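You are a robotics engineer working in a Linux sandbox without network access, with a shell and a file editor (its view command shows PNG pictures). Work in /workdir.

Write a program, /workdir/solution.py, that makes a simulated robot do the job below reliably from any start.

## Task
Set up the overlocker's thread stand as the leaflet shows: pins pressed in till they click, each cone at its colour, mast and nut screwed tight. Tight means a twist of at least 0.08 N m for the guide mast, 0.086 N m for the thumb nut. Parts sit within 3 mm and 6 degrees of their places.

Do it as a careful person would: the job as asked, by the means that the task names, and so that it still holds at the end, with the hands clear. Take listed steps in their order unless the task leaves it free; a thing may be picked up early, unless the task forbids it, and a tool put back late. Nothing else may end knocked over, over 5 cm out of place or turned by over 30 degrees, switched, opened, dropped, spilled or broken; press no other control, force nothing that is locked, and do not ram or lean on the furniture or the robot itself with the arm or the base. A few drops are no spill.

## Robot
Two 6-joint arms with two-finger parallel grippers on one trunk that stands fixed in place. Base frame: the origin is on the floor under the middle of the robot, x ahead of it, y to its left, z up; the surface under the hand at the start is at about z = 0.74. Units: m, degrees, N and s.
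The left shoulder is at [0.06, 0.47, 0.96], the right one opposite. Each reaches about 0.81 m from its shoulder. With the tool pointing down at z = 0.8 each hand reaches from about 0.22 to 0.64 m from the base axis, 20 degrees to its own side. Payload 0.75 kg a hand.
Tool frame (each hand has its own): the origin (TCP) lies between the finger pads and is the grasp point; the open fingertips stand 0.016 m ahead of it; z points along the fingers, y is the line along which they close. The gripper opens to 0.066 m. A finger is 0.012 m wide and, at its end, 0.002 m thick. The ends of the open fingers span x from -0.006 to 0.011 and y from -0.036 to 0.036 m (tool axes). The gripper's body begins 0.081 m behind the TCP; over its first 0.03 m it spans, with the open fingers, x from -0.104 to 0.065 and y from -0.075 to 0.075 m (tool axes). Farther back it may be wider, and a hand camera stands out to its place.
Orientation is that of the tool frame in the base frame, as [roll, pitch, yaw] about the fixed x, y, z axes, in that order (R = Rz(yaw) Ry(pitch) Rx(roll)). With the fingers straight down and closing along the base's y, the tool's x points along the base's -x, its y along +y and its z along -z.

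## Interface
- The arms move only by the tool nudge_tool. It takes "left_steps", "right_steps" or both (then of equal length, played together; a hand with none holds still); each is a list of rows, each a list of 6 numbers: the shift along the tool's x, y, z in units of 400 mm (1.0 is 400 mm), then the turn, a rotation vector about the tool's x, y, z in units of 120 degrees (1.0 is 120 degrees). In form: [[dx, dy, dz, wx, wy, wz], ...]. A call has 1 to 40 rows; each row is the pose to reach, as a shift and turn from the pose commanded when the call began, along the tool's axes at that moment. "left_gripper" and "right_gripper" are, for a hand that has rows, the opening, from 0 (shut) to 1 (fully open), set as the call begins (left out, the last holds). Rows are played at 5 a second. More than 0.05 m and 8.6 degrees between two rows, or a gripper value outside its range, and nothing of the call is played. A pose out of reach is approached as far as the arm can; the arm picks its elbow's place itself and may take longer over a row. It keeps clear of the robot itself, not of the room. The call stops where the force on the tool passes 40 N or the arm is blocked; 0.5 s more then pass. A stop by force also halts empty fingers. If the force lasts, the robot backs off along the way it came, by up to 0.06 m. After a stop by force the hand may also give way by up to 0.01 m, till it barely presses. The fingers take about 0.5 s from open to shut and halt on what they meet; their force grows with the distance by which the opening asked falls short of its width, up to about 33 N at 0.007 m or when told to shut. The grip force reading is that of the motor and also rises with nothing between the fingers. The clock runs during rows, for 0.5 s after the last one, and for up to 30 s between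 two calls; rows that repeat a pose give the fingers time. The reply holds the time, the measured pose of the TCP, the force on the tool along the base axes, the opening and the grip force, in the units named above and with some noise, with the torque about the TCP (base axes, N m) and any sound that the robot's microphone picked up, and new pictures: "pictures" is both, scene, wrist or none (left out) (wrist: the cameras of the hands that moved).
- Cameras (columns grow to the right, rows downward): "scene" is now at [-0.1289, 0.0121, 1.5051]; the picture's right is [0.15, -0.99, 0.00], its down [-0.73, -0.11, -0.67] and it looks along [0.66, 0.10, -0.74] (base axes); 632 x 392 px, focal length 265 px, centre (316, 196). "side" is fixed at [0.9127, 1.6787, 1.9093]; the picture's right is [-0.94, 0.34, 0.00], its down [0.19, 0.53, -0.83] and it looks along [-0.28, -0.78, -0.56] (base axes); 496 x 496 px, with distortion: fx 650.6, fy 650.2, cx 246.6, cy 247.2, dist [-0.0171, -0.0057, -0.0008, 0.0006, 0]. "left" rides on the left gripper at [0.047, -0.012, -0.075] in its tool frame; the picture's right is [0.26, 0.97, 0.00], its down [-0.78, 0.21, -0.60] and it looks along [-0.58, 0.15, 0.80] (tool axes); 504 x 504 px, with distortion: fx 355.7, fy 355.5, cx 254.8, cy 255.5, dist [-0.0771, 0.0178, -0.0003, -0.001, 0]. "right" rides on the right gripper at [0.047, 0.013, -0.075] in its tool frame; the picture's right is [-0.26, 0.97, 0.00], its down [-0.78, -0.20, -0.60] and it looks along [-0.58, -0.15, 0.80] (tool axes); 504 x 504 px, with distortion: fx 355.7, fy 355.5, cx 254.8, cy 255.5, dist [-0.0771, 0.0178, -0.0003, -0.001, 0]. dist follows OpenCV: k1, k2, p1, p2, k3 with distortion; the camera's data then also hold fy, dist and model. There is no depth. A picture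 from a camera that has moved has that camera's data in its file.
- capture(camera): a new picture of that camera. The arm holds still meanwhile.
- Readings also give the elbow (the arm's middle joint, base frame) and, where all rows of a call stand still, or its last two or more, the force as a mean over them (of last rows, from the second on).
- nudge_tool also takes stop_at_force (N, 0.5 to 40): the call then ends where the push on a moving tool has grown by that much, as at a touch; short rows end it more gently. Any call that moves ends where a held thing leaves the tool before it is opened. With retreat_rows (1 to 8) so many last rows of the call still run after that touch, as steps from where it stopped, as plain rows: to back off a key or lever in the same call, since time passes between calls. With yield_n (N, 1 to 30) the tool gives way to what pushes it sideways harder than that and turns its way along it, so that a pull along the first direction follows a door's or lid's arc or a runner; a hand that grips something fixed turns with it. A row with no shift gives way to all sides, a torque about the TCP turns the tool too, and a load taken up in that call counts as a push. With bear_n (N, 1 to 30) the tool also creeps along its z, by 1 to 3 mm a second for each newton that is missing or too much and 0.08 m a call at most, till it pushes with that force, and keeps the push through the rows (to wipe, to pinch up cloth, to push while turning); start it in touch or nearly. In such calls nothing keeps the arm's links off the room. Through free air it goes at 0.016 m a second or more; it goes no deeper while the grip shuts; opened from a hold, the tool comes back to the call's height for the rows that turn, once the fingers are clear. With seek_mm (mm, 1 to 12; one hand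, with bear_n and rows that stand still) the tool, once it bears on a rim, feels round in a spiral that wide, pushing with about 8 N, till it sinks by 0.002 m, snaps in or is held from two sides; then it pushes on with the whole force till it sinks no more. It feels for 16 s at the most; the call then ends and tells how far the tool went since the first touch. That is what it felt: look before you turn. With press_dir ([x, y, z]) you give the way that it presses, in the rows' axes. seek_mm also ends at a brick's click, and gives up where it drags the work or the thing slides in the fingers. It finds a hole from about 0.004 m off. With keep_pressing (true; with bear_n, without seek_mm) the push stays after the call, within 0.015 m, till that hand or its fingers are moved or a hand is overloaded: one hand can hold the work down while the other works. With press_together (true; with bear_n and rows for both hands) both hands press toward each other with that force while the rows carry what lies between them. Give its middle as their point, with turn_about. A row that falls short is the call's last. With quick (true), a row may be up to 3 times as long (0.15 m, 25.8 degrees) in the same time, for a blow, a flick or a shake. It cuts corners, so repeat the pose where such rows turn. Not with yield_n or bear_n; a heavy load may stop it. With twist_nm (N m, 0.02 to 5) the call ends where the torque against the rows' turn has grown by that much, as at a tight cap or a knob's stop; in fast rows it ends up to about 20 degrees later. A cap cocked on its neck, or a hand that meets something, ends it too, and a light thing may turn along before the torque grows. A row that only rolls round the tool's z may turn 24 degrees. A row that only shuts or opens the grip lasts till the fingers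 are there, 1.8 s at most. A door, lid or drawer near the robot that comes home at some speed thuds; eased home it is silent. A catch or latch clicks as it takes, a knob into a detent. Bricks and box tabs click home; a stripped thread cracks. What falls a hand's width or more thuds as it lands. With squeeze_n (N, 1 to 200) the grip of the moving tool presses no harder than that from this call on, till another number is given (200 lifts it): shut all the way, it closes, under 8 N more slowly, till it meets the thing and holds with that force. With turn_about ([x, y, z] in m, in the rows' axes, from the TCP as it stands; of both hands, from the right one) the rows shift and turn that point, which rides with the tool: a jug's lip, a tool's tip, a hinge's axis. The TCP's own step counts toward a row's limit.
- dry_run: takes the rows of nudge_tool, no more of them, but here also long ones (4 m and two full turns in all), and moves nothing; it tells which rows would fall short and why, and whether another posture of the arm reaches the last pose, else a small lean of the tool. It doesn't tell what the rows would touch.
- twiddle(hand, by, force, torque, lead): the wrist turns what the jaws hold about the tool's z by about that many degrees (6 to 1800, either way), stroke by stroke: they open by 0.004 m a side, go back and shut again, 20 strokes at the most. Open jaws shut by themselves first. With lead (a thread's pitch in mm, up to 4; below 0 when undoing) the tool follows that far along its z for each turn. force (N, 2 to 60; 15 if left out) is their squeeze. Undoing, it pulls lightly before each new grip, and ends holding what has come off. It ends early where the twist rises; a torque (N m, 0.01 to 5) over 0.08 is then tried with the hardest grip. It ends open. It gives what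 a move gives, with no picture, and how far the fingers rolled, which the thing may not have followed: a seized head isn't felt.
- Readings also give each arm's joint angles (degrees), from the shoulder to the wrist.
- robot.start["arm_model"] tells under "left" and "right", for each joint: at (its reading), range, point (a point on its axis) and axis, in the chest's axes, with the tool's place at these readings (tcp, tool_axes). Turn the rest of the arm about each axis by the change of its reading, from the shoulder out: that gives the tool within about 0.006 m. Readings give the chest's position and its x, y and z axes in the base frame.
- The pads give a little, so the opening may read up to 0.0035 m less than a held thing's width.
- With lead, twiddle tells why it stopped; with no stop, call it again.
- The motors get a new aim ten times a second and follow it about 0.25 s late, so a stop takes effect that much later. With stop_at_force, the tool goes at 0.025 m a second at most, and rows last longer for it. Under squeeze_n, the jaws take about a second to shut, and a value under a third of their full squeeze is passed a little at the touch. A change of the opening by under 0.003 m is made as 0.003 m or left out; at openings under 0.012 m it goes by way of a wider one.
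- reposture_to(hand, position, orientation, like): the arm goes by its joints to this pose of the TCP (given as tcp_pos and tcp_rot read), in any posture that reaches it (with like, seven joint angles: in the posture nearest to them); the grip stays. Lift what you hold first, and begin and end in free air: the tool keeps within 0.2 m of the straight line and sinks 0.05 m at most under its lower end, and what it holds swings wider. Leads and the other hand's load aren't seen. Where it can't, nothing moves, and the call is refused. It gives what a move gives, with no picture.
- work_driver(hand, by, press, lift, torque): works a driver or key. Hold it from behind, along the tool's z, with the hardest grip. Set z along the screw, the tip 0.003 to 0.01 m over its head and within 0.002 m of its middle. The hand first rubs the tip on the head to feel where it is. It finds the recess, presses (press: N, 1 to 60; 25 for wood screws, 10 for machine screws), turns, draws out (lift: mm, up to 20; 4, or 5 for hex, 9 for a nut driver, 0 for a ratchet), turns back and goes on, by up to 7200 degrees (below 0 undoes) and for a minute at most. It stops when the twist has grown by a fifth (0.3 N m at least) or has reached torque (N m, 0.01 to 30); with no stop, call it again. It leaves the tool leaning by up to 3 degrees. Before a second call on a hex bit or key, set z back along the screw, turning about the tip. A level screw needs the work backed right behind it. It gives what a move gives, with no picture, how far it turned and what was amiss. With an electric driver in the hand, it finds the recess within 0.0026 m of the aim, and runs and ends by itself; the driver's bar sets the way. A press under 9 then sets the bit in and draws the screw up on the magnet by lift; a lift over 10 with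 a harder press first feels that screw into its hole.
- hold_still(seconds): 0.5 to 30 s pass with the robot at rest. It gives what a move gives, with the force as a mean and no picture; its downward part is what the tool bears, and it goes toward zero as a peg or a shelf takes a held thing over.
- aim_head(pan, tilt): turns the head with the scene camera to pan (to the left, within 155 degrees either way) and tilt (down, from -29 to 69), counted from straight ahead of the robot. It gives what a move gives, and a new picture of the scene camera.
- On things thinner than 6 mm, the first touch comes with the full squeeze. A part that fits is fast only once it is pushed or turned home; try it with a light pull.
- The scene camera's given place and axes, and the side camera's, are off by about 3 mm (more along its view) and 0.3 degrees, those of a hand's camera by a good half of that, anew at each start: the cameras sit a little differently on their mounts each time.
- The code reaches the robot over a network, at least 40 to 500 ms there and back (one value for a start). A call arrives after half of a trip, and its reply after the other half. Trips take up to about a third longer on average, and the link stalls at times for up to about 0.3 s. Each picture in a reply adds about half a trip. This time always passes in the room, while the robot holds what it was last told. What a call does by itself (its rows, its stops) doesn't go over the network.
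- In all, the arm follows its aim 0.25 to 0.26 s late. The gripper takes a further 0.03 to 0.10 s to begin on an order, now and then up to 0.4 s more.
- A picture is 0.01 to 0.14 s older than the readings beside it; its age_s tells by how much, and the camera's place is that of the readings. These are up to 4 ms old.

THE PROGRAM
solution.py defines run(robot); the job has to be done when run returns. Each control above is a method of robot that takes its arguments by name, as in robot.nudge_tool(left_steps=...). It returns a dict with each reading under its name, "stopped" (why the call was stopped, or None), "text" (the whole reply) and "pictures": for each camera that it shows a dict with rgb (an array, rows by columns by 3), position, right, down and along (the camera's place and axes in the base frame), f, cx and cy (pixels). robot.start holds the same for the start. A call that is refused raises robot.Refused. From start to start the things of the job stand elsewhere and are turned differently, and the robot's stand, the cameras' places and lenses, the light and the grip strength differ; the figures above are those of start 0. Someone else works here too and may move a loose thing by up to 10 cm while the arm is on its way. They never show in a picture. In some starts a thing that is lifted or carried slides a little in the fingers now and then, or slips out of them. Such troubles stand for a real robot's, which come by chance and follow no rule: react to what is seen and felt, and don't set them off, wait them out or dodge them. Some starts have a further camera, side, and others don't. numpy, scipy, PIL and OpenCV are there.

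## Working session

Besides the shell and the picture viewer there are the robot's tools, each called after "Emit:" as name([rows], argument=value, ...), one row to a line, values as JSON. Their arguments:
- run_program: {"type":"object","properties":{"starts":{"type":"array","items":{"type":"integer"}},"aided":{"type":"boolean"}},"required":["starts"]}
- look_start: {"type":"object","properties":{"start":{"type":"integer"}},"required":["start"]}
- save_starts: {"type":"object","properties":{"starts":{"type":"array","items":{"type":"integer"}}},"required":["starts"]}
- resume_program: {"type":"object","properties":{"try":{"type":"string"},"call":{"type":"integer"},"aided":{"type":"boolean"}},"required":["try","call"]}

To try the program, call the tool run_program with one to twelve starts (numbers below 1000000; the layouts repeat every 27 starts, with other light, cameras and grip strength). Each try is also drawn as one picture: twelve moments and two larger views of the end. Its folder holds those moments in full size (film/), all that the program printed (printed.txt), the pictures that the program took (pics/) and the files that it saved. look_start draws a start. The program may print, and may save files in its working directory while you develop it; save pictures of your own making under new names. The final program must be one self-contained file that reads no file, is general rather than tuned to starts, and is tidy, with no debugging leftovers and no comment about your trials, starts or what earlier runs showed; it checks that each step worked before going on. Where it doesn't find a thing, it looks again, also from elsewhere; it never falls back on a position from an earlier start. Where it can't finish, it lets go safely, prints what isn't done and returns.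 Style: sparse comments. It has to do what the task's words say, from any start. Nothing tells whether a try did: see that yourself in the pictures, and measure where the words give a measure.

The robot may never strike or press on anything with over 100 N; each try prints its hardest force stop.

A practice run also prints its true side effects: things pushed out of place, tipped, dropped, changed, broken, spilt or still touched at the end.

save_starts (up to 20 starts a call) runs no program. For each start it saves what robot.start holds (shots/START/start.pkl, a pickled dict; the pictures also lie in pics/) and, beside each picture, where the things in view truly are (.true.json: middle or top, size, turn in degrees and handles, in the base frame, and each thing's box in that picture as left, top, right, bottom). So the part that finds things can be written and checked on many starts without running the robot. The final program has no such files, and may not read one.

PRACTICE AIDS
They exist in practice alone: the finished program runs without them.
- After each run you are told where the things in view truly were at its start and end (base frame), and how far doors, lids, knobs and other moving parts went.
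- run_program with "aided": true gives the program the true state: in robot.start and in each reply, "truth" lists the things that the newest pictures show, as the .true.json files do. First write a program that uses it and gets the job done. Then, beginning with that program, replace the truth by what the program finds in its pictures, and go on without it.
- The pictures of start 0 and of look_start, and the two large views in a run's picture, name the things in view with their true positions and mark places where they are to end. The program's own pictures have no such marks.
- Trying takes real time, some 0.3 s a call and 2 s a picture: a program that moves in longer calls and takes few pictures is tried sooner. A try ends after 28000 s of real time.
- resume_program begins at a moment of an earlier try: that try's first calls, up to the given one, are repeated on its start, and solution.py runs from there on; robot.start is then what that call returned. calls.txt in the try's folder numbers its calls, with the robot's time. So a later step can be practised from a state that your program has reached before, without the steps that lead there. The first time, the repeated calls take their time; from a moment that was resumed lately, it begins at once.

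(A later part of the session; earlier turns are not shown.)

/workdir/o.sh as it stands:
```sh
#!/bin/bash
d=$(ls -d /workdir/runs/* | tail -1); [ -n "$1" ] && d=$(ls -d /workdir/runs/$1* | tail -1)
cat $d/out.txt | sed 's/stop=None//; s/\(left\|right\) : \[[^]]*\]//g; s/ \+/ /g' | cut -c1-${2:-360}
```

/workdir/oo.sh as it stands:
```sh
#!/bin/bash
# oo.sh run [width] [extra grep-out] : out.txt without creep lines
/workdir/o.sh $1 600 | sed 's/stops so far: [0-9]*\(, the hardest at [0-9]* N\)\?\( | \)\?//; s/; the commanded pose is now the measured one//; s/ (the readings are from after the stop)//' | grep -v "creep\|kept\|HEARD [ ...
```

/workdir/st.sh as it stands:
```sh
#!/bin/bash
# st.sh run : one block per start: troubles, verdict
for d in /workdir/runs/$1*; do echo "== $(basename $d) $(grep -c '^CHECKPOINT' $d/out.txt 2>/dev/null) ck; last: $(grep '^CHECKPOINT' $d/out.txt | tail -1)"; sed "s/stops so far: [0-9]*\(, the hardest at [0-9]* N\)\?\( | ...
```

Emit:
run_program(starts=[27,29,30,35,36,38,40,42,44], aided=true)

```text
start 27: the program ran to its end; ended at 1651 s after 945 calls; force stops 0; side effects: none; picture: runs/047_start27/film.png
truly, at the start (base frame, m): stand base middle [0.416, 0.091, 0.756], turned -89.0 degrees; cone holder middle [0.255, 0.361, 0.757], turned 75.0 degrees; overlock cone middle [0.638, -0.231, 0.792], turned 67.0 degrees; cone holder middle [0.59, 0.125, 0.757], turned -62.0 degrees; overlock cone middle [0.37, -0.193, 0.792], turned -140.0 degrees; cone holder middle [0.271, 0.171, 0.757], turned -123.0 degrees; overlock cone middle [0.393, -0.352, 0.792], turned 162.0 degrees; cone holder middle [0.264, -0.054, 0.757], turned 76.0 degrees; overlock cone middle [0.516, -0.202, 0.792], turned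 60.0 degrees; thread guide middle [0.368, 0.443, 0.753], turned -85.0 degrees; spool pin middle [0.52, 0.47, 0.791], turned -62.0 degrees; spool pin middle [0.539, 0.435, 0.791], turned -62.0 degrees; spool pin middle [0.557, 0.399, 0.791], turned -62.0 degrees; spool pin middle [0.576, 0.364, 0.791], turned -62.0 degrees; guide mast middle [0.598, 0.322, 0.858], turned -62.0 degrees; thumb nut middle [0.274, -0.198, 0.75], turned 167.0 degrees
truly, at the end (base frame, m): stand base middle [0.379, 0.13, 0.756], turned -79.0 degrees; cone holder middle [0.383, 0.021, 0.775], turned -135.0 degrees; overlock cone middle [0.343, 0.233, 0.814], turned 118.0 degrees; overlock cone middle [0.355, 0.163, 0.814], turned 11.0 degrees; overlock cone middle [0.369, 0.091, 0.814], turned 74.0 degrees; overlock cone middle [0.383, 0.021, 0.814], turned 78.0 degrees; thread guide middle [0.394, 0.134, 0.964], turned -79.0 degrees; guide mast middle [0.42, 0.138, 0.87], turned -129.0 degrees; thumb nut middle [0.42, 0.138, 0.98], turned -125.0 degrees; guide rest middle [0.361, 0.386, 0.746], turned -99.0 degrees

start 29: the program ran to its end; ended at 2084 s after 974 calls; force stops 0; side effects: none; picture: runs/047_start29/film.png
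truly, at the start (base frame, m): stand base middle [0.546, 0.117, 0.756], turned 1.0 degrees; cone holder middle [0.309, 0.183, 0.757], turned -66.0 degrees; overlock cone middle [0.557, -0.254, 0.792], turned -2.0 degrees; cone holder middle [0.302, 0.294, 0.757], turned -120.0 degrees; overlock cone middle [0.452, -0.088, 0.792], turned -154.0 degrees; cone holder middle [0.317, 0.048, 0.757], turned -85.0 degrees; overlock cone middle [0.404, -0.199, 0.792], turned -122.0 degrees; cone holder middle [0.359, -0.068, 0.757], turned -152.0 degrees; overlock cone middle [0.574, -0.112, 0.792], turned 113.0 degrees; thread guide middle [0.43, 0.435, 0.758], turned -79.0 degrees; spool pin middle [0.629, 0.417, 0.791], turned -81.0 degrees; spool pin middle [0.635, 0.378, 0.791], turned -81.0 degrees; spool pin middle [0.642, 0.339, 0.791], turned -81.0 degrees; spool pin middle [0.648, 0.299, 0.791], turned -81.0 degrees; guide mast middle [0.656, 0.252, 0.858], turned -81.0 degrees; thumb nut middle [0.31, -0.205, 0.75], turned 143.0 degrees
truly, at the end (base frame, m): stand base middle [0.442, 0.103, 0.756], turned 17.0 degrees; cone holder middle [0.309, 0.183, 0.757], turned -66.0 degrees; overlock cone middle [0.557, -0.254, 0.792], turned -2.0 degrees; cone holder middle [0.302, 0.294, 0.757], turned -120.0 degrees; overlock cone middle [0.452, -0.088, 0.792], turned -154.0 degrees; cone holder middle [0.54, 0.605, 0.757], turned -12.0 degrees; overlock cone middle [0.404, -0.199, 0.792], turned -122.0 degrees; cone holder middle [0.359, -0.068, 0.757], turned -152.0 degrees; overlock cone middle [0.574, -0.112, 0.792], turned 113.0 degrees; thread guide middle [0.43, 0.435, 0.758], turned -79.0 degrees; spool pin middle [0.481, 0.098, 0.789], turned 27.0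 degrees; spool pin middle [0.432, 0.223, 0.785], turned -99.0 degrees; spool pin middle [0.412, 0.077, 0.789], turned -16.0 degrees; spool pin middle [0.343, 0.056, 0.789], turned -49.0 degrees; guide mast middle [0.43, 0.143, 0.87], turned -120.0 degrees; thumb nut middle [0.31, -0.205, 0.75], turned 143.0 degrees

start 30: the program ran to its end; ended at 2899 s after 1417 calls; force stops 0; side effects: cone holder0 is still touched; picture: runs/047_start30/film.png
truly, at the start (base frame, m): stand base middle [0.539, -0.063, 0.756], turned 9.0 degrees; cone holder middle [0.326, 0.114, 0.757], turned -89.0 degrees; overlock cone middle [0.589, -0.354, 0.792], turned 111.0 degrees; cone holder middle [0.324, -0.019, 0.757], turned -161.0 degrees; overlock cone middle [0.448, -0.266, 0.792], turned 163.0 degrees; cone holder middle [0.329, -0.159, 0.757], turned 95.0 degrees; overlock cone middle [0.44, -0.416, 0.792], turned -177.0 degrees; cone holder middle [0.325, -0.258, 0.757], turned -11.0 degrees; overlock cone middle [0.59, -0.254, 0.792], turned -53.0 degrees; thread guide middle [0.463, 0.215, 0.76], turned -68.0 degrees; spool pin middle [0.61, 0.282, 0.791], turned -85.0 degrees; spool pin middle [0.613, 0.242, 0.791], turned -85.0 degrees; spool pin middle [0.617, 0.202, 0.791], turned -85.0 degrees; spool pin middle [0.62, 0.163, 0.791], turned -85.0 degrees; guide mast middle [0.625, 0.115, 0.858], turned -85.0 degrees; thumb nut middle [0.349, -0.462, 0.75], turned -126.0 degrees
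truly, at the end (base frame, m): stand base middle [0.412, -0.071, 0.756], turned 41.0 degrees; cone holder middle [0.455, -0.064, 0.87], turned -6.0 degrees; overlock cone middle [0.589, -0.354, 0.792], turned 111.0 degrees; cone holder middle [0.601, -0.486, 0.757], turned 139.0 degrees; overlock cone middle [0.448, -0.267, 0.792], turned 163.0 degrees; cone holder middle [0.567, -0.583, 0.757], turned 34.0 degrees; overlock cone middle [0.44, -0.416, 0.792], turned -177.0 degrees; cone holder middle [0.325, -0.258, 0.757], turned -11.0 degrees; overlock cone middle [0.59, -0.254, 0.792], turned -53.0 degrees; thread guide middle [0.462, 0.216, 0.76], turned -68.0 degrees; spool pin middle [0.34, -0.154, 0.789], turned -124.0 degrees; spool pin middle [0.395, -0.107, 0.789], turned -4.0 degrees; spool pin middle [0.45, -0.07, 0.798], turned 147.0 degrees; spool pin middle [0.504, -0.013, 0.789], turned -10.0 degrees; guide mast middle [0.384, -0.039, 0.87], turned -75.0 degrees; thumb nut middle [0.349, -0.462, 0.75], turned -126.0 degrees
On leaving: there is no free spot for the holder.

start 35: the program ran to its end; ended at 2791 s after 1628 calls; force stops 0; side effects: none; picture: runs/047_start35/film.png
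truly, at the start (base frame, m): stand base middle [0.466, -0.127, 0.756], turned -91.0 degrees; cone holder middle [0.32, -0.276, 0.757], turned -33.0 degrees; overlock cone middle [0.664, -0.454, 0.792], turned -147.0 degrees; cone holder middle [0.336, -0.108, 0.757], turned -7.0 degrees; overlock cone middle [0.414, -0.373, 0.792], turned -174.0 degrees; cone holder middle [0.624, -0.09, 0.757], turned 25.0 degrees; overlock cone middle [0.457, -0.528, 0.792], turned 124.0 degrees; cone holder middle [0.621, -0.26, 0.757], turned 147.0 degrees; overlock cone middle [0.546, -0.405, 0.792], turned -118.0 degrees; thread guide middle [0.452, 0.268, 0.752], turned -76.0 degrees; spool pin middle [0.623, 0.291, 0.791], turned -90.0 degrees; spool pin middle [0.623, 0.251, 0.791], turned -90.0 degrees; spool pin middle [0.623, 0.211, 0.791], turned -90.0 degrees; spool pin middle [0.624, 0.171, 0.791], turned -90.0 degrees; guide mast middle [0.624, 0.123, 0.858], turned -90.0 degrees; thumb nut middle [0.339, -0.404, 0.75], turned -140.0 degrees
truly, at the end (base frame, m): stand base middle [0.405, 0.077, 0.756], turned -43.0 degrees; overlock cone middle [0.315, 0.14, 0.814], turned -106.0 degrees; cone holder middle [0.368, 0.091, 0.775], turned 97.0 degrees; overlock cone middle [0.368, 0.09, 0.814], turned 133.0 degrees; cone holder middle [0.473, -0.008, 0.775], turned 52.0 degrees; overlock cone middle [0.42, 0.041, 0.814], turned 70.0 degrees; cone holder middle [0.315, 0.139, 0.775], turned -148.0 degrees; overlock cone middle [0.473, -0.009, 0.814], turned -174.0 degrees; thread guide middle [0.413, 0.125, 0.964], turned -130.0 degrees; guide mast middle [0.433, 0.108, 0.87], turned -82.0 degrees; thumb nut middle [0.433, 0.108, 0.98], turned 131.0 degrees

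start 36: the program ran to its end; ended at 2248 s after 1189 calls; force stops 0; side effects: none; picture: runs/047_start36/film.png
truly, at the start (base frame, m): stand base middle [0.542, 0.031, 0.756], turned -83.0 degrees; cone holder middle [0.347, 0.198, 0.757], turned -145.0 degrees; overlock cone middle [0.697, -0.258, 0.792], turned 100.0 degrees; cone holder middle [0.344, 0.0, 0.757], turned -110.0 degrees; overlock cone middle [0.47, -0.213, 0.792], turned -68.0 degrees; cone holder middle [0.386, -0.101, 0.757], turned 59.0 degrees; overlock cone middle [0.399, -0.37, 0.792], turned -133.0 degrees; cone holder middle [0.363, -0.232, 0.757], turned 156.0 degrees; overlock cone middle [0.588, -0.269, 0.792], turned -177.0 degrees; thread guide middle [0.323, 0.386, 0.746], turned 98.0 degrees; spool pin middle [0.654, 0.437, 0.791], turned -102.0 degrees; spool pin middle [0.646, 0.398, 0.791], turned -102.0 degrees; spool pin middle [0.637, 0.358, 0.791], turned -102.0 degrees; spool pin middle [0.629, 0.319, 0.791], turned -102.0 degrees; guide mast middle [0.619, 0.272, 0.858], turned -102.0 degrees; thumb nut middle [0.306, -0.111, 0.75], turned -54.0 degrees
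truly, at the end (base frame, m): stand base middle [0.379, 0.074, 0.756], turned -53.0 degrees; overlock cone middle [0.301, 0.149, 0.814], turned 119.0 degrees; overlock cone middle [0.345, 0.092, 0.814], turned 51.0 degrees; cone holder middle [0.301, 0.15, 0.775], turned -174.0 degrees; overlock cone middle [0.387, 0.036, 0.814], turned 54.0 degrees; cone holder middle [0.431, -0.022, 0.775], turned -137.0 degrees; overlock cone middle [0.431, -0.022, 0.814], turned -114.0 degrees; thread guide middle [0.391, 0.084, 0.964], turned -54.0 degrees; guide mast middle [0.413, 0.099, 0.87], turned -117.0 degrees; thumb nut middle [0.413, 0.099, 0.98], turned 18.0 degrees; guide rest middle [0.429, 0.355, 0.746], turned -90.0 degrees

start 38: the program ran to its end; ended at 2235 s after 1166 calls; force stops 0; side effects: none; picture: runs/047_start38/film.png
truly, at the start (base frame, m): stand base middle [0.487, -0.054, 0.756], turned -59.0 degrees; cone holder middle [0.282, 0.112, 0.757], turned 36.0 degrees; overlock cone middle [0.487, -0.335, 0.792], turned 128.0 degrees; cone holder middle [0.27, -0.013, 0.757], turned 134.0 degrees; overlock cone middle [0.4, -0.3, 0.792], turned -90.0 degrees; cone holder middle [0.305, -0.124, 0.757], turned -30.0 degrees; overlock cone middle [0.386, -0.476, 0.792], turned -63.0 degrees; cone holder middle [0.288, -0.228, 0.757], turned -60.0 degrees; overlock cone middle [0.616, -0.339, 0.792], turned -73.0 degrees; thread guide middle [0.275, 0.305, 0.746], turned -92.0 degrees; spool pin middle [0.576, 0.347, 0.791], turned -113.0 degrees; spool pin middle [0.561, 0.31, 0.791], turned -113.0 degrees; spool pin middle [0.545, 0.273, 0.791], turned -113.0 degrees; spool pin middle [0.529, 0.236, 0.791], turned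 -113.0 degrees; guide mast middle [0.51, 0.192, 0.858], turned -113.0 degrees; thumb nut middle [0.39, -0.382, 0.75], turned 155.0 degrees
truly, at the end (base frame, m): stand base middle [0.364, 0.059, 0.756], turned -32.0 degrees; cone holder middle [0.264, 0.104, 0.775], turned 5.0 degrees; overlock cone middle [0.265, 0.104, 0.814], turned -37.0 degrees; cone holder middle [0.325, 0.065, 0.775], turned 127.0 degrees; overlock cone middle [0.325, 0.063, 0.814], turned 43.0 degrees; overlock cone middle [0.387, 0.028, 0.814], turned -156.0 degrees; cone holder middle [0.447, -0.012, 0.775], turned -128.0 degrees; overlock cone middle [0.447, -0.012, 0.814], turned 9.0 degrees; thread guide middle [0.372, 0.072, 0.964], turned -31.0 degrees; guide mast middle [0.387, 0.095, 0.87], turned -133.0 degrees; thumb nut middle [0.387, 0.095, 0.98], turned 4.0 degrees; guide rest middle [0.379, 0.255, 0.746], turned -90.0 degrees

start 40: the program ran to its end; ended at 1192 s after 621 calls; force stops 0; side effects: none; picture: runs/047_start40/film.png
truly, at the start (base frame, m): stand base middle [0.524, -0.017, 0.756], turned -158.0 degrees; cone holder middle [0.331, 0.265, 0.757], turned -47.0 degrees; overlock cone middle [0.729, -0.409, 0.792], turned 77.0 degrees; cone holder middle [0.304, 0.168, 0.757], turned 82.0 degrees; overlock cone middle [0.431, -0.199, 0.792], turned -82.0 degrees; cone holder middle [0.288, -0.022, 0.757], turned 10.0 degrees; overlock cone middle [0.532, -0.451, 0.792], turned 95.0 degrees; cone holder middle [0.394, -0.333, 0.757], turned -152.0 degrees; overlock cone middle [0.595, -0.248, 0.792], turned 12.0 degrees; thread guide middle [0.446, 0.252, 0.758], turned -96.0 degrees; spool pin middle [0.556, 0.323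, 0.791], turned -90.0 degrees; spool pin middle [0.555, 0.283, 0.791], turned -90.0 degrees; spool pin middle [0.555, 0.243, 0.791], turned -90.0 degrees; spool pin middle [0.555, 0.203, 0.791], turned -90.0 degrees; guide mast middle [0.554, 0.155, 0.858], turned -90.0 degrees; thumb nut middle [0.316, -0.279, 0.75], turned 122.0 degrees
truly, at the end (base frame, m): stand base middle [0.406, -0.035, 0.756], turned -178.0 degrees; cone holder middle [0.331, 0.265, 0.757], turned -47.0 degrees; overlock cone middle [0.729, -0.409, 0.792], turned 77.0 degrees; cone holder middle [0.304, 0.168, 0.757], turned 82.0 degrees; overlock cone middle [0.431, -0.199, 0.792], turned -82.0 degrees; cone holder middle [0.571, -0.614, 0.757], turned -74.0 degrees; overlock cone middle [0.532, -0.451, 0.792], turned 95.0 degrees; cone holder middle [0.394, -0.333, 0.757], turned -152.0 degrees; overlock cone middle [0.595, -0.248, 0.792], turned 12.0 degrees; thread guide middle [0.446, 0.252, 0.758], turned -96.0 degrees; spool pin middle [0.556, 0.323, 0.791], turned -90.0 degrees; spool pin middle [0.448, -0.018, 0.799], turned -76.0 degrees; spool pin middle [0.37, -0.02, 0.79], turned 166.0 degrees; spool pin middle [0.514, -0.014, 0.789], turned -139.0 degrees; guide mast middle [0.408, -0.077, 0.87], turned -124.0 degrees; thumb nut middle [0.316, -0.279, 0.75], turned 122.0 degrees

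start 42: the program ran to its end; ended at 1869 s after 1133 calls; force stops 0; side effects: none; picture: runs/047_start42/film.png
truly, at the start (base frame, m): stand base middle [0.444, -0.056, 0.756], turned -2.0 degrees; cone holder middle [0.48, 0.072, 0.757], turned -180.0 degrees; overlock cone middle [0.435, -0.489, 0.792], turned -122.0 degrees; cone holder middle [0.549, -0.177, 0.757], turned -172.0 degrees; overlock cone middle [0.224, -0.149, 0.792], turned 150.0 degrees; cone holder middle [0.27, 0.093, 0.757], turned -87.0 degrees; overlock cone middle [0.321, -0.306, 0.792], turned 101.0 degrees; cone holder middle [0.213, 0.003, 0.757], turned -156.0 degrees; overlock cone middle [0.367, -0.201, 0.792], turned 18.0 degrees; thread guide middle [0.228, 0.274, 0.75], turned 111.0 degrees; spool pin middle [0.454, 0.318, 0.791], turned -86.0 degrees; spool pin middle [0.457, 0.278, 0.791], turned -86.0 degrees; spool pin middle [0.459, 0.238, 0.791], turned -86.0 degrees; spool pin middle [0.462, 0.198, 0.791], turned -86.0 degrees; guide mast middle [0.465, 0.15, 0.858], turned -86.0 degrees; thumb nut middle [0.229, -0.31, 0.75], turned -97.0 degrees
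truly, at the end (base frame, m): stand base middle [0.347, 0.0, 0.756], turned 18.0 degrees; cone holder middle [0.249, -0.048, 0.775], turned 103.0 degrees; overlock cone middle [0.249, -0.048, 0.814], turned -78.0 degrees; overlock cone middle [0.317, -0.026, 0.814], turned 121.0 degrees; cone holder middle [0.386, -0.004, 0.775], turned -34.0 degrees; overlock cone middle [0.386, -0.003, 0.814], turned 46.0 degrees; cone holder middle [0.454, 0.018, 0.775], turned -67.0 degrees; overlock cone middle [0.455, 0.019, 0.814], turned -13.0 degrees; thread guide middle [0.341, 0.014, 0.964], turned 16.0 degrees; guide mast middle [0.334, 0.04, 0.87], turned -106.0 degrees; thumb nut middle [0.334, 0.04, 0.98], turned 174.0 degrees; guide rest middle [0.329, 0.239, 0.746], turned -93.0 degrees

start 44: the program ran to its end; ended at 1546 s after 710 calls; force stops 0; side effects: none; picture: runs/047_start44/film.png
truly, at the start (base frame, m): stand base middle [0.433, 0.009, 0.756], turned 92.0 degrees; cone holder middle [0.298, 0.023, 0.757], turned 159.0 degrees; overlock cone middle [0.5, -0.334, 0.792], turned -64.0 degrees; cone holder middle [0.284, 0.267, 0.757], turned -166.0 degrees; overlock cone middle [0.405, -0.239, 0.792], turned 121.0 degrees; cone holder middle [0.583, -0.029, 0.757], turned -165.0 degrees; overlock cone middle [0.308, -0.371, 0.792], turned -37.0 degrees; cone holder middle [0.61, -0.146, 0.757], turned -26.0 degrees; overlock cone middle [0.507, -0.236, 0.792], turned 14.0 degrees; thread guide middle [0.414, 0.355, 0.758], turned -91.0 degrees; spool pin middle [0.617, 0.321, 0.791], turned -97.0 degrees; spool pin middle [0.612, 0.282, 0.791], turned -97.0 degrees; spool pin middle [0.607, 0.242, 0.791], turned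 -97.0 degrees; spool pin middle [0.601, 0.202, 0.791], turned -97.0 degrees; guide mast middle [0.595, 0.155, 0.858], turned -97.0 degrees; thumb nut middle [0.266, -0.215, 0.75], turned -51.0 degrees
truly, at the end (base frame, m): stand base middle [0.362, 0.047, 0.756], turned 80.0 degrees; cone holder middle [0.372, 0.009, 0.775], turned -58.0 degrees; overlock cone middle [0.5, -0.334, 0.792], turned -64.0 degrees; cone holder middle [0.384, 0.08, 0.775], turned -62.0 degrees; overlock cone middle [0.405, -0.239, 0.792], turned 121.0 degrees; cone holder middle [0.644, 0.009, 0.757], turned -166.0 degrees; overlock cone middle [0.308, -0.371, 0.792], turned -37.0 degrees; cone holder middle [0.396, 0.151, 0.775], turned 114.0 degrees; overlock cone middle [0.507, -0.236, 0.792], turned 14.0 degrees; thread guide middle [0.414, 0.355, 0.758], turned -91.0 degrees; spool pin middle [0.384, 0.08, 0.789], turned -160.0 degrees; spool pin middle [0.396, 0.151, 0.789], turned -95.0 degrees; spool pin middle [0.372, 0.009, 0.789], turned 120.0 degrees; spool pin middle [0.36, -0.062, 0.789], turned -84.0 degrees; guide mast middle [0.321, 0.054, 0.87], turned -120.0 degrees; thumb nut middle [0.266, -0.215, 0.75], turned -51.0 degrees
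```

```bash
cd /workdir; ./st.sh 047 200 16
```

```text
== 047_start27 23 ck; last: CHECKPOINT check 940 1646.3
TROUBLE put holder 4 of 4 in its place : the holder is not where it was @ mount/fetch/pick/grasp 460
DONE 1646.3
JUDGE h-0,-1,0/0 h-0,-1,0/0 h-0,-0,0/0 h-1,-0,0/0 m-0,-0,0/0 c0,0,-0/0 c-1,-1,-0/0 c0,-1,-0/0 c-0,-1,-0/0 p0,0,0/0 p0,-0,0/0 p-0,-0,0/0 p-0,0,0/0 g-1,0,-0/0y0 n-0,-0,-0/0
== 047_start29 14 ck; last: CHECKPOINT rec846 846 1858.2
TROUBLE put pin 2 of 4 in its place : the pin has not stayed in its place @ mount 378
TROUBLE put pin 3 of 4 in its place : the pin has not stayed in its place @ mount 483
    HEARD 616 heard: thud
TROUBLE put pin 3 of 4 in its place : the pin has not stayed in its place @ mount 619
TROUBLE put pin 4 of 4 in its place : the pin is not where it was @ mount/fetch/set_aside/pick/grasp 704
TROUBLE put pin 4 of 4 in its place : no pin can be taken to its place @ mount/fetch 738
TROUBLE put pin 4 of 4 in its place : the pin is not where it was @ mount/fetch/set_aside/pick/grasp 777
TROUBLE put pin 4 of 4 in its place : no pin can be taken to its place @ mount/fetch 813
TROUBLE put pin 4 of 4 in its place : the pin won't go into its place @ mount/thread 950
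GIVEUP
JUDGE h4,131,-18/0 h30,240,-18/0 h132,467,-18/0 h-21,-123,-18/0 m0,-0,0/0 c-30,-359,-22/0 c-10,-170,-22/0 c-17,-262,-22/0 c27,-228,-22/0 p-0,-0,0/0 p1,10,29/178 p-0,-0,0/0 p-0,-0,0/180 g86,306,-206/0y
== 047_start30 20 ck; last: CHECKPOINT pin4 1378 2818.2
TROUBLE put mast 1 of 1 in its place : the mast won't go into its place @ mount/thread 301
TROUBLE put mast 1 of 1 in its place : the mast won't go into its place @ mount/thread 465
TROUBLE put pin 1 of 4 in its place : the pin has not stayed in its place @ mount 601
TROUBLE put pin 1 of 4 in its place : the pin has not stayed in its place @ mount 670
TROUBLE put pin 1 of 4 in its place : the pin has not stayed in its place @ mount 757
TROUBLE put pin 1 of 4 in its place : the pin is not in the fingers @ mount/fetch/pick/grasp 808
TROUBLE press pin 2 home : the pin has not clicked @ tamp 934
TROUBLE put pin 2 of 4 in its place : the pin is not in the fingers @ mount/fetch/pick/grasp 990
TROUBLE press pin 2 home : the pin is not in its hole @ tamp 1029
    HEARD 1098 heard: thud, thud
TROUBLE put pin 4 of 4 in its place : the pin has slipped out of the fingers @ mount/fetch/set_aside/pick/line/follow/play/<genexpr>/send 1244
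TROUBLE put pin 4 of 4 in its place : no pin can be taken to its place @ mount/fetch 1280
TROUBLE put holder 1 of 4 in its place : the holder has swung in the fingers @ mount/thread 1412
TROUBLE put holder 1 of 4 in its place : there is no free spot for the holder @ recover/put_away 1412
TROUBLE put holder 1 of 4 in its place : there is no free spot for the holder @ recover/put_away 1412
TROUBLE put holder 1 of 4 in its place : there is no free spot for the holder @ recover/put_away 1412
== 047_start35 34 ck; last: CHECKPOINT nutT 1621 2784.0
TROUBLE bring the base into reach : the holder is not where it was @ shift_base/set_aside/pick/grasp 60
TROUBLE put cone 4 of 4 in its place : the place of the blue cone is not where it was @ mount/thread 867
TROUBLE check the stand : the guide is askew @ inspect 1202
TROUBLE check the stand : the guide is askew @ inspect 1307
TROUBLE check the stand : the guide is askew @ inspect 1414
TROUBLE check the stand : the guide is askew @ inspect 1519
TROUBLE check the stand : the guide is askew @ inspect 1623
GIVEUP
JUDGE h-0,-0,0/0 h-1,1,0/0 h-0,0,0/0 h-0,-0,0/0 m-1,-0,0/0 c-1,1,-0/0 c0,0,-0/0 c-0,-0,-0/0 c0,-1,-0/0 p-1,1,0/0 p-0,-0,0/0 p-1,-0,0/0 p0,0,0/0 g-27,26,-0/0y-87 n-1,-0,-0/0
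== 047_start36 24 ck; last: CHECKPOINT check 1184 2242.8
TROUBLE put pin 2 of 4 in its place : the pin won't go into its place @ mount/thread 419
TROUBLE press pin 2 home : the pin is not in its hole @ tamp 448
TROUBLE put guide 1 of 1 in its place : something is in the fingers' way @ mount/fetch/pick/grasp/close_in 917
DONE 2242.8
JUDGE h-0,-1,0/0 h-0,0,0/0 h0,-1,0/0 h-0,-0,0/0 m0,0,0/0 c1,-1,-0/0 c1,-0,-0/0 c-1,-0,-0/0 c-0,-0,-0/0 p-0,0,0/0 p0,-1,0/0 p1,1,0/0 p0,0,1/0 g-1,1,-0/0y-1 n0,0,-0/0
== 047_start38 22 ck; last: CHECKPOINT check 1159 2226.0
    HEARD 804 heard: thud | stopped in row 8 (right hand): the held thing left the tool
TROUBLE put cone 3 of 4 in its place : the yellow cone has slipped out of the fingers @ mount/thread/bring/move/follow/play/<genexpr>/send 805
DONE 2226.0
JUDGE h-1,1,0/0 h-0,0,0/0 h-0,1,0/0 h0,-0,0/0 m0,1,0/0 c0,2,-0/0 c1,-1,-0/0 c-0,2,-0/0 c0,-0,-0/0 p0,-0,0/0 p-0,0,0/0 p-1,1,1/0 p-0,1,0/0 g-0,0,-0/0y1 n0,1,-0/0
== 047_start40 12 ck; last: CHECKPOINT rec598 598 1145.7
TROUBLE put pin 3 of 4 in its place : the pin won't go into its place @ mount/thread 405
TROUBLE press pin 3 home : a place is out of reach @ tamp/move/route 430
TROUBLE press pin 3 home : the pin is not in its hole @ tamp 492
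TROUBLE press pin 3 home : the pin has not clicked @ tamp 535
TROUBLE press pin 3 home : the pin is not in its hole @ tamp 569
TROUBLE press pin 3 home : the pin has not clicked @ tamp 613
GIVEUP
JUDGE h28,-286,-18/0 h-13,-190,-18/0 h-37,600,-18/0 h-14,313,-18/0 m-1,0,0/0 c-202,401,-22/0 c17,181,-22/0 c-3,436,-22/0 c-73,235,-22/0 p-54,-337,2/0 p-7,0,10/9 p-1,-0,1/0 p-1,-1,0/0 g-50,-300,-206/0y
== 047_start42 21 ck; last: CHECKPOINT check 1126 1862.1
DONE 1862.1
JUDGE h-0,1,0/0 h-1,1,0/0 h-0,0,0/0 h-1,0,0/0 m-0,0,0/0 c-0,1,-0/0 c-1,1,-0/0 c0,1,-0/0 c1,1,-0/0 p-0,0,0/0 p-0,1,0/0 p-1,-1,0/0 p-1,1,1/0 g-1,0,-0/0y-2 n-0,0,-0/0
== 047_start44 15 ck; last: CHECKPOINT rec704 704 1517.3
TROUBLE put holder 4 of 4 in its place : the holder is not where it was @ mount/fetch/pick/grasp 595
TROUBLE put holder 4 of 4 in its place : no holder can be taken to its place @ mount/fetch 623
TROUBLE put holder 4 of 4 in its place : no holder can be taken to its place @ mount/fetch 650
TROUBLE put holder 4 of 4 in its place : no holder can be taken to its place @ mount/fetch 677
TROUBLE put holder 4 of 4 in its place : no holder can be taken to its place @ mount/fetch 704
GIVEUP
JUDGE h0,-0,0/0 h0,0,0/0 h-24,-268,-18/0 h0,1,0/0 m-0,-0,0/0 c-243,-186,-22/0 c-166,-76,-22/0 c-313,-3,-22/0 c-146,-176,-22/0 p0,0,0/0 p0,1,0/1 p0,-0,0/1 p0,-1,0/0 g312,-13,-206/0y-171 n-275,7,-230/0
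```

```bash
cd /workdir && ./oo.sh 047_start29 190 "anchor\|stroke\|haul" | sed -n '/STEP put pin 1/,/STEP put pin 4/p' | head -170
```

```text
STEP put pin 1 of 4 in its place
fetch pin 2 [3.1] 417.8
pick pin left tilt 45 (54, (0.77), ([0.29, 0.05, 0.04]), 'T:1.7,-2.3,z-0.0,tilt0/0.1') None
 gripped 0.0062 33.0 [ 1.22 -0.07 0.14]
 held 54 0.92 [ 0.6 -0.82 0.11] [-0.19 0.07 -0.01] T:-0.7,-0.5,z-0.3,tilt3/2.6
 held 89 0.96 [ 0.2 -0.19 -0.79] [ 0.35 -0.36 0.02] T:-0.4,0.4,z0.4,tilt2/2.6
 held 57 0.97 [0.02 0.3 0. ] [0.02 0. 0. ] T:-0.2,-0.6,z0.6,tilt4/4.0
 held 89 0.98 [-0.59 -0.23 -0.24] [-0.44 0.41 -0. ] T:0.1,0.0,z0.9,tilt1/0.5
 try [0.19 0.43 1.08] [ 2. -4.6 -1.2]
 held 55 0.95 [ 0.71 -0.16 0.1 ] [ 0.23 -0.31 0.01] T:-0.4,0.3,z0.6,tilt2/1.7
 held 91 0.99 [-0.47 0.89 0.1 ] [-0.24 0.31 -0.01] T:0.1,-0.7,z0.4,tilt1/0.7
 try [ 0.16 0.23 -1.85] [-6.9 9. 3.6]
 held 54 0.92 [ 0.05 -0.92 0.34] [-0.08 0.13 -0. ] T:-0.2,-0.7,z0.4,tilt1/0.6
 held 90 0.97 [ 0.41 1.36 -0.9 ] [ 0.63 -0.5 0.01] T:0.2,-0.7,z0.8,tilt1/1.1
 try [ 1.34 -0.69 -0.99] [-2.2 -0.4 9.1]
 held 56 0.93 [-1.07 -0.9 0.84] [-0.42 0.8 -0.01] T:-0.7,-0.2,z0.3,tilt1/0.8
 held 89 0.93 [ 0.46 -1.03 0.83] [-0.18 -0.23 0. ] T:-0.1,0.9,z-0.4,tilt0/0.5
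 try [ 1. -0.29 0.49] [-8.1 8.9 9.6]
 held 55 0.9 [-0.07 1.2 -0.92] [0.41 0.04 0. ] T:-0.4,-0.9,z0.8,tilt0/0.4
 held 90 0.95 [-0.08 -1.06 0.65] [-0.58 0.08 -0. ] T:-0.1,0.3,z-0.7,tilt1/0.7
 try [0.68 0.74 0.24] [-8. 11.2 9.4]
 held 58 0.98 [-0.45 0.48 0. ] [0.25 0.22 0.01] T:-0.2,0.0,z0.4,tilt0/0.5
 held 89 0.95 [ 0.11 0.4 -0.65] [ 0.02 -0.19 0.01] T:-0.2,-0.0,z0.1,tilt1/0.3
 try [-0.52 0.47 -2.85] [-3. 3.6 4.6]
 press 3.0 [ 0.18 0.59 -2.24] [-0.08 -0.14] [-2.7 1.8 5.8]
 press 5.5 [ 0.14 0.37 -6.05] [-0.21 -0.55] [-8.6 12.6 8.4]
 HEARD 323 heard: snap
 press 8.0 [ 0.06 0.65 -11.12] [-0.3 -0.81] [-6.8 7.3 8.8]
 sits pin 73 0.89 [0.05 0.18 0.66] [-0.17 0.08 -0. ] T:-0.2,-0.5,z-0.7,tilt1/0.2
 left pin T:-0.1,-0.2,z0.0,tilt1/0.0
CHECKPOINT pin1 328 603.8
STEP put pin 2 of 4 in its place
fetch pin 1 [0.7] 603.8
pick pin left tilt 25 (57, (0.78), ([-0.87, 0.21, 0.37]), 'T:1.5,-1.8,z-0.5,tilt0/0.2') None
 gripped 0.0064 32.9 [ 1.33 -0.17 0.36]
 held 64 0.93 [ 1.97 -0.06 0.14] [ 0.57 -0.76 0. ] T:-0.7,0.1,z0.7,tilt2/2.1
 held 64 0.93 [-0.29 0.15 -0.03] [-0.03 0.17 0. ] T:-0.1,-0.3,z-0.1,tilt0/0.5
 try [0.88 0.1 4. ] [ 0.7 -0.8 0.5]
 held 64 0.91 [ 0.24 -0.16 0.16] [-0.04 0.07 -0. ] T:-0.1,-0.4,z0.4,tilt1/0.9
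 held 79 0.66 [-0.05 -1.3 -7.99] [-0.4 -0.17 0. ] T:-0.4,1.2,z8.1,tilt0/0.2
 try [ 0.25 -0. -4.19] [-1. 1.4 4.2]
 press 3.0 [ 0.15 0.25 -4.07] [-0.36 -0.11] [-0.9 0.6 6.7]
 press 5.5 [ 0.2 0.21 -4.12] [-0.46 -0.28] [-1.8 -0.1 12.6]
 press 8.0 [ 0.18 0.02 -4.39] [-0.61 -0.43] [-4. 3.9 14.7]
 press 10.5 [ 0.37 -0.32 -4.25] [-0.73 -0.44] [-2.3 2.5 18.7]
 press 13.0 [-0.04 0.27 -6.09] [-0.99 -0.22] [-3.8 6.8 20.2]
 press 15.5 [ -0.47 0.67 -10.36] [-0.97 -0.41] [-0.1 -1.1 21.5]
 sits pin 26 0.26 [ 0.5 0.16 10.8 ] [ 0.79 -2.71 -0. ] T:12.1,-44.8,z-38.7,tilt114/2.8
TROUBLE put pin 2 of 4 in its place : the pin has not stayed in its place @ mount 378
RECOVER
 base found 859 0.99 [-0.02 0.59 0.13]
 sits pin 34 0.21 [ 0.19 -0.04 10.72] [ 2.76 -1. 0.02] T:80.1,-22.2,z-38.7,tilt114/2.9
 sits pin 52 0.29 [-0.2 -0.24 12.3 ] [-1.66 -2.97 0.01] T:13.1,-46.3,z-40.2,tilt114/3.4
 sits pin 25 0.16 [ 0.29 0.23 -3.1 ] [ 2.73 -3. -0.01] T:-67.0,-19.1,z3.2,tilt0/4.1
stock [('pin', [645.0, 297.0, 746.0], 0), ('pin', [638.0, 337.0, 746.0], 0), ('holder', [298.0, 292.0, 740.0], 0), ('holder', [305.0, 181.0, 740.0], 0), ('holder', [356.0, -70.0, 739.0], 0),
 sits pin 41 0.21 [-0. 0.02 12.54] [2.83 0.12 0. ] T:79.4,-22.2,z-40.5,tilt114/2.8
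 sits pin 42 0.21 [-0.35 -0.13 12.22] [ 3.56 -2.72 0.02] T:13.1,-42.3,z-40.1,tilt114/4.5
 sits pin 27 0.13 [ 0.36 0.05 -5.2 ] [ 1.74 -3. -0.01] T:-67.0,-19.7,z5.3,tilt0/3.5
stock [('pin', [644.0, 297.0, 746.0], 0), ('pin', [638.0, 337.0, 746.0], 0), ('holder', [305.0, 181.0, 740.0], 0), ('holder', [298.0, 292.0, 740.0], 0), ('holder', [356.0, -70.0, 740.0], 0),
CHECKPOINT rec413 413 776.9
STEP put pin 2 of 4 in its place
fetch pin 1 [1.8] 776.9
pick pin left tilt 35 (52, (0.71), ([-0.14, 0.26, 0.31]), 'T:1.0,-1.3,z-0.2,tilt0/0.2') None
 gripped 0.0064 33.2 [ 1.43 -0.42 -0.36]
 held 62 0.93 [ 0.93 0.36 -0.01] [ 0.13 0.1 -0. ] T:-0.1,0.4,z-0.2,tilt1/0.7
 held 56 0.84 [-0.32 0.09 -0.04] [-0.36 0.33 0. ] T:-0.1,0.4,z0.5,tilt0/0.4
 try [ 0.25 0.37 -4.78] [ 0.7 -0.9 4.9]
 press 3.0 [ 0.07 1. -2.78] [-0.27 -0.44] [ 2.8 -3.5 5.4]
 press 5.5 [-0.57 0.86 -5.57] [-0.32 -1.13] [-2.8 7.7 9.3]
 HEARD 445 heard: snap
 press 8.0 [-1.09 1.35 -9.88] [ 0.08 -1.74] [-1.8 4.7 9.5]
 sits pin 67 0.72 [-0.12 -0.02 11.55] [-0.59 -0.71 0. ] T:-0.6,0.4,z-11.5,tilt1/0.9
 left pin T:-1.2,0.8,z-0.0,tilt1/0.0
CHECKPOINT pin2 450 852.3
STEP put pin 3 of 4 in its place
fetch pin 0 [0.5] 852.3
pick pin left tilt 25 (56, (0.75), ([0.14, 0.51, 0.5 ]), 'T:0.6,-0.8,z-0.6,tilt0/0.3') None
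 gripped 0.0064 32.5 [1. 0.48 0.52]
 held 70 1.0 [ 0.99 -0.54 -0.13] [-0.15 -0.49 0. ] T:-0.5,0.5,z0.1,tilt0/0.6
 held 65 0.84 [-0.62 0.47 -8.39] [0.21 0.73 0. ] T:-0.5,0.2,z8.5,tilt0/0.7
 try [-1.11 1.69 -4.62] [-0.7 -0.1 3.7]
 press 3.0 [-0.97 1.54 -3.85] [ 0.07 -0.64] [-2.9 8.7 5.3]
 press 5.5 [-0.85 1.09 -4.1 ] [ 0.76 -1.72] [-4.9 7.3 12. ]
 press 8.0 [ 0.07 -0.53 -4.39] [ 1.35 -2.48] [-4.3 9.1 14.6]
 press 10.5 [ 0.13 -0.78 -4.4 ] [ 1.3 -2.11] [-2.1 4. 18. ]
 press 13.0 [ 1.1 -1.01 -5.09] [ 1.2 -1.56] [ 1.6 -2. 22.2]
 sits pin 21 0.22 [ 0.77 -0.16 8.73] [ 2.79 -1.56 -0.01] T:17.9,-33.8,z-35.7,tilt90/3.2
TROUBLE put pin 3 of 4 in its place : the pin has not stayed in its place @ mount 483
RECOVER
 base found 792 0.98 [ 0.11 -0.09 -0.06]
 sits pin 49 0.31 [-0.34 -0.4 10.07] [ 2.86 -2.02 0.02] T:19.4,-33.6,z-37.0,tilt90/3.5
 sits pin 36 0.19 [ 0.48 -0.61 8.33] [ 1.32 -2.56 0.01] T:-67.5,-19.3,z-8.3,tilt0/2.9
stock [('holder', [305.0, 181.0, 740.0], 0), ('holder', [298.0, 293.0, 740.0], 0), ('holder', [356.0, -70.0, 739.0], 0), ('holder', [537.0, 604.0, 740.0], 0), ('yellow cone', [554.0, -256.0,
 sits pin 34 0.2 [-0.19 -0.31 11.16] [-2.55 1.56 0. ] T:16.4,-37.9,z-38.1,tilt90/3.0
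 sits pin 35 0.19 [ 0.53 -0.55 8.47] [ 1.3 -2.24 0.01] T:-67.8,-19.4,z-8.4,tilt0/2.6
stock [('holder', [305.0, 181.0, 740.0], 0), ('holder', [299.0, 293.0, 740.0], 0), ('holder', [356.0, -70.0, 740.0], 0), ('holder', [537.0, 604.0, 740.0], 0), ('yellow cone', [554.0, -256.0,
 sits pin 32 0.16 [-0.62 -0.38 9.74] [ 2.45 -1.9 0.01] T:19.6,-33.9,z-36.7,tilt90/3.1
 sits pin 35 0.19 [ 0.53 -0.55 8.47] [ 1.3 -2.24 0.01] T:-67.8,-19.4,z-8.4,tilt0/2.6
stock [('holder', [306.0, 181.0, 741.0], 0), ('holder', [298.0, 293.0, 740.0], 0), ('holder', [356.0, -70.0, 740.0], 0), ('holder', [537.0, 604.0, 740.0], 0), ('yellow cone', [554.0, -256.0,
CHECKPOINT rec525 525 1024.7
STEP put pin 3 of 4 in its place
fetch pin 0 [inf] 1024.7
aside pin 13.1 left [ 0.39 -0.02 0.74]
pick pin left tilt 75 (58, (0.68), ([0.11, 1.42, 0.49]), 'T:-0.9,-0.7,z-0.3,tilt90/89.7') None
 gripped 0.0067 33.5 [ 2.46 -1.38 1.15]
 held 52 0.8 [ 0.11 -0.76 -0.83] [-0.33 0.07 -0. ] T:-1.1,0.5,z-1.0,tilt179/0.7
 held 59 0.89 [-0.15 -0.19 -0.6 ] [ 0.05 -0.01 -0. ] T:-0.2,0.1,z-0.1,tilt180/0.1
fetch pin 0 [0.3] 1125.3
pick pin right tilt 25 (62, (0.83), ([ 0.45, -0.02, 0.1 ]), 'T:-0.5,0.4,z-0.1,tilt180/0.2') None
 gripped 0.0064 33.4 [0.72 0.84 0.52]
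 held 62 0.89 [ 0.75 0.92 -0.18] [ 0.11 -0.31 0. ] T:-0.2,1.0,z-0.7,tilt180/0.2
 held 63 0.91 [ 0.18 -0.23 -0.21] [-0.01 0.05 -0. ] T:-0.2,0.7,z0.2,tilt179/0.3
 try [ 1.54 4.19 -0.46] [0.5 1.3 7.5]
 held 64 0.91 [-1.34 -1.08 0.95] [-1.41 0.81 -0.01] T:-0.5,0.1,z-0.1,tilt179/1.0
 held 85 0.75 [-0.24 -0.6 -2.23] [-0.33 0.12 -0. ] T:-0.4,0.6,z2.2,tilt179/0.1
 try [ 0.94 3.07 12.56] [ 2.5 4. -0.7]
 held 62 0.77 [0.19 0.18 2.04] [-0.6 0.44 0. ] T:-1.1,0.1,z-0.3,tilt178/0.4
 held 89 0.71 [ 0.38 1.73 -8.6 ] [ 2.23 -1.27 0.01] T:0.4,-0.5,z7.9,tilt179/2.2
 try [ 0.53 1.5 -3.48] [-2.5 -2.7 3.1]
 press 3.0 [-1.07 -3.12 -4.94] [0.65 1.59] [-5.2 -7.8 5.7]
 press 5.5 [ 0.42 -0.15 -5.36] [1.39 3.77] [-6.2 -9.9 11.9]
 press 8.0 [ 0.45 -0.07 -5.41] [1.1 3.87] [-4.3 -6.9 16. ]
 press 10.5 [ 0.64 0.64 -5.24] [0.79 3.93] [-0.1 -0.2 19. ]
 press 13.0 [ 0.58 0.54 -6.27] [0.34 3.48] [ 2.9 5.5 23.1]
 HEARD 616 heard: thud
 sits pin 15 0.16 [-0.28 -0.22 12.18] [-0.23 0.3 -0. ] T:-8.2,43.9,z-39.2,tilt90/0.4
TROUBLE put pin 3 of 4 in its place : the pin has not stayed in its place @ mount 619
RECOVER
 base found 793 0.98 [-0.26 0.01 -0.02]
 sits pin 41 0.26 [ 0.32 0.14 -5.13] [-2.87 -0.67 -0.01] T:-8.0,41.5,z-21.8,tilt90/3.0
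 sits pin 36 0.18 [-0.2 0.22 6.96] [ 0.27 -2.55 0.01] T:-66.8,-21.0,z-6.9,tilt0/2.6
stock [('holder', [298.0, 293.0, 740.0], 0), ('holder', [305.0, 181.0, 740.0], 0), ('holder', [355.0, -70.0, 739.0], 0), ('holder', [537.0, 604.0, 740.0], 0), ('yellow cone', [554.0, -256.0,
 sits pin 54 0.3 [ 0.16 0.37 -5.5 ] [-2.91 -0.82 -0. ] T:-7.7,41.3,z-21.4,tilt90/3.0
 sits pin 36 0.18 [-0.2 0.22 6.96] [ 0.27 -2.55 0.01] T:-66.8,-21.0,z-6.9,tilt0/2.6
stock [('holder', [305.0, 181.0, 740.0], 0), ('holder', [298.0, 293.0, 740.0], 0), ('holder', [355.0, -70.0, 740.0], 0), ('holder', [536.0, 604.0, 740.0], 0), ('yellow cone', [554.0, -256.0,
CHECKPOINT rec656 656 1328.7
STEP put pin 3 of 4 in its place
fetch pin 0 [8.5] 1328.7
pick pin left tilt 60 (70, (0.82), ([-0. , 3.35, 2.48]), 'T:-0.8,-0.4,z0.0,tilt90/89.7') None
 gripped 0.0064 33.4 [6.51 0.72 1.63]
 held 53 0.84 [-0.21 -1.48 -1.92] [-0.61 -0.62 -0. ] T:-0.0,0.1,z0.6,tilt179/1.1
 held 70 0.92 [-0.01 -0.04 0.15] [-0.24 -0. -0. ] T:-0.8,-0.1,z-0.1,tilt180/0.4
 try [ 0.9 0.5 -3.94] [-2.1 5.8 4.4]
 press 3.0 [ 0.31 0.83 -3.31] [-0.17 -0.81] [-2.6 12.5 7. ]
 press 5.5 [ 0.89 0.07 -4.92] [-0.39 -1.39] [-2.1 10.2 8.7]
 press 8.0 [ 0.23 0.65 -8.2 ] [-1.01 -1.44] [-0.6 7.9 11.6]
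 HEARD 694 heard: snap
 press 10.5 [ 0.3 0.42 -9.94] [-1.18 -1.89] [-0.4 -1.3 12.5]
 sits pin 66 0.86 [0.02 0.09 1.6 ] [-0.02 0.15 -0. ] T:-0.5,-0.2,z-1.6,tilt180/0.2
 left pin T:-0.4,-0.1,z-0.0,tilt180/0.0
CHECKPOINT pin3 699 1419.2
STEP put pin 4 of 4 in its place
```

```bash
cd /workdir && cat tools/kv.py; grep -n -A1 "held .*z[5-9]\.\|held .*z-[5-9]\." runs/047_start*/out.txt | grep -v "^--" | cut -c1-170 | sed 's/runs.047_//; s/out.txt//' | paste - - | cut -c1-200 | head -50
```

```text
"""kv.py run k [k..] : kept views with the fitted model, cropped"""
import sys; sys.path.insert(0,'/workdir/tools')
from off import *
ims=[]; S=int(os.environ.get('S',150)); Z_=int(os.environ.get('Z',3))
for k in sys.argv[2:]:
    tag,part,views,fit=load(glob.glob(f'/workdir/runs/{sys.argv[1]}*/k{int(k):03d}.pkl')[0])
    pose=fit.pose if fit else part.pose
    for v in views:
        c=v.project(pose([0,0,float(os.environ.get('H',0.02))])).round().astype(int); c=np.clip(c,S//2,504-S//2)
        raw=cv2.resize(v.rgb[:,:,::-1],None,fx=Z_,fy=Z_,interpolation=cv2.INTER_CUBIC); im=overlay(v,part.model,pose,Z_,raw.copy())
        for i in ((raw,im) if os.environ.get('RAW') else (im,)):
            ims.append(i[(c[1]-S//2)*Z_:(c[1]+S//2)*Z_,(c[0]-S//2)*Z_:(c[0]+S//2)*Z_][::-1,::-1])
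mont(ims,int(os.environ.get('N',4)),'/workdir/v/a.png',1)
start27/:259:  held 102 0.84 [ 0.4  -1.16 -8.79] [-0.49 -0.46 -0.01] T:-0.8,0.8,z7.9,tilt0/0.4	start27/-260-    kept 24
start29/:327:  held 79 0.66 [-0.05 -1.3  -7.99] [-0.4  -0.17  0.  ] T:-0.4,1.2,z8.1,tilt0/0.2	start29/-328-    kept 30
start29/:416:  held 65 0.84 [-0.62  0.47 -8.39] [0.21 0.73 0.  ] T:-0.5,0.2,z8.5,tilt0/0.7	start29/-417-    kept 44
start29/:529:  held 89 0.71 [ 0.38  1.73 -8.6 ] [ 2.23 -1.27  0.01] T:0.4,-0.5,z7.9,tilt179/2.2	start29/-530-    kept 61
start29/:679:  held 36 0.6 [-0.36 -2.91  6.25] [1.23 0.04 0.02] T:0.0,12.8,z-6.1,tilt171/5.9	start29/-680-    kept 84
start29/:683:  held 33 0.56 [ 0.12 -0.1   2.18] [-1.03  0.05  0.  ] T:-0.5,12.8,z-6.5,tilt177/1.0	start29/-684-    kept 85
start29/:706:  held 54 0.64 [-1.07 -1.45  4.39] [ 0.14  0.08 -0.  ] T:-0.3,9.0,z-6.2,tilt180/0.3	start29/-707-    kept 88
start29/:720:  held 35 0.61 [-0.11 -3.44  2.8 ] [-0.98 -0.29  0.02] T:-0.5,12.1,z-8.8,tilt179/2.0	start29/-721-    kept 89
start29/:725:  held 51 0.59 [ 0.22  5.77 -2.67] [ 2.21 -0.02 -0.01] T:-0.3,8.9,z-5.9,tilt178/2.3	start29/-726-    kept 90
start29/:740:  held 31 0.53 [ 0.14 -0.24  3.32] [-0.21 -0.14 -0.  ] T:-2.7,7.3,z-7.8,tilt180/0.4	start29/-741-    kept 92
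start29/:762:  held 54 0.64 [-0.39 -3.1   1.96] [-2.04 -0.11 -0.01] T:0.7,8.6,z-5.4,tilt178/2.1	start29/-763-    kept 95
start30/:527:  held 62 0.74 [ 0.77 -0.58 -7.2 ] [-0.02 -0.31 -0.01] T:-0.2,1.0,z7.0,tilt1/0.7	start30/-528-    kept 52
start30/:581:  held 66 0.79 [ 0.69 -0.67 -8.41] [-0.2  -0.36  0.  ] T:-0.0,1.4,z8.2,tilt1/0.5	start30/-582-    kept 64
start30/:656:  held 58 0.72 [-0.54 -0.62 -8.21] [-0.26 -0.15 -0.  ] T:1.2,0.9,z8.0,tilt0/0.1	start30/-657-    kept 78
start30/:784:  held 66 0.78 [-0.36 -1.9  -5.53] [-0.49  0.07  0.01] T:0.7,1.7,z5.2,tilt1/0.7	start30/-785-    kept 103
start36/:368:  held 56 0.5 [ 3.52 -3.07 -8.83] [-1.69 -5.19 -0.  ] T:0.2,1.4,z8.9,tilt0/4.8	start36/-369-    kept 34
start40/:416:  held 77 0.73 [-0.08 -0.56 -7.36] [-0.02  0.03 -0.  ] T:0.6,1.3,z7.4,tilt0/0.4	start40/-417-    kept 48
start42/:314:  held 93 0.82 [0.86 0.96 7.82] [-0.26 -0.29  0.  ] T:-1.1,-1.1,z-7.7,tilt1/0.3	start42/-315-    kept 28
start42/:348:  held 83 0.68 [ 0.89 -2.62 -8.66] [-4.15 -1.54 -0.02] T:-0.3,-0.3,z9.6,tilt2/3.9	start42/-349-    kept 32
```

```bash
cd /workdir && RAW=1 S=170 Z=2 H=0.035 N=4 python3 tools/kv.py 047_start29 30 44 && cp v/a.png v/b.png && RAW=1 S=170 Z=2 H=0.035 N=4 python3 tools/kv.py 047_start30 52 64
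```

```text
(no output)
```

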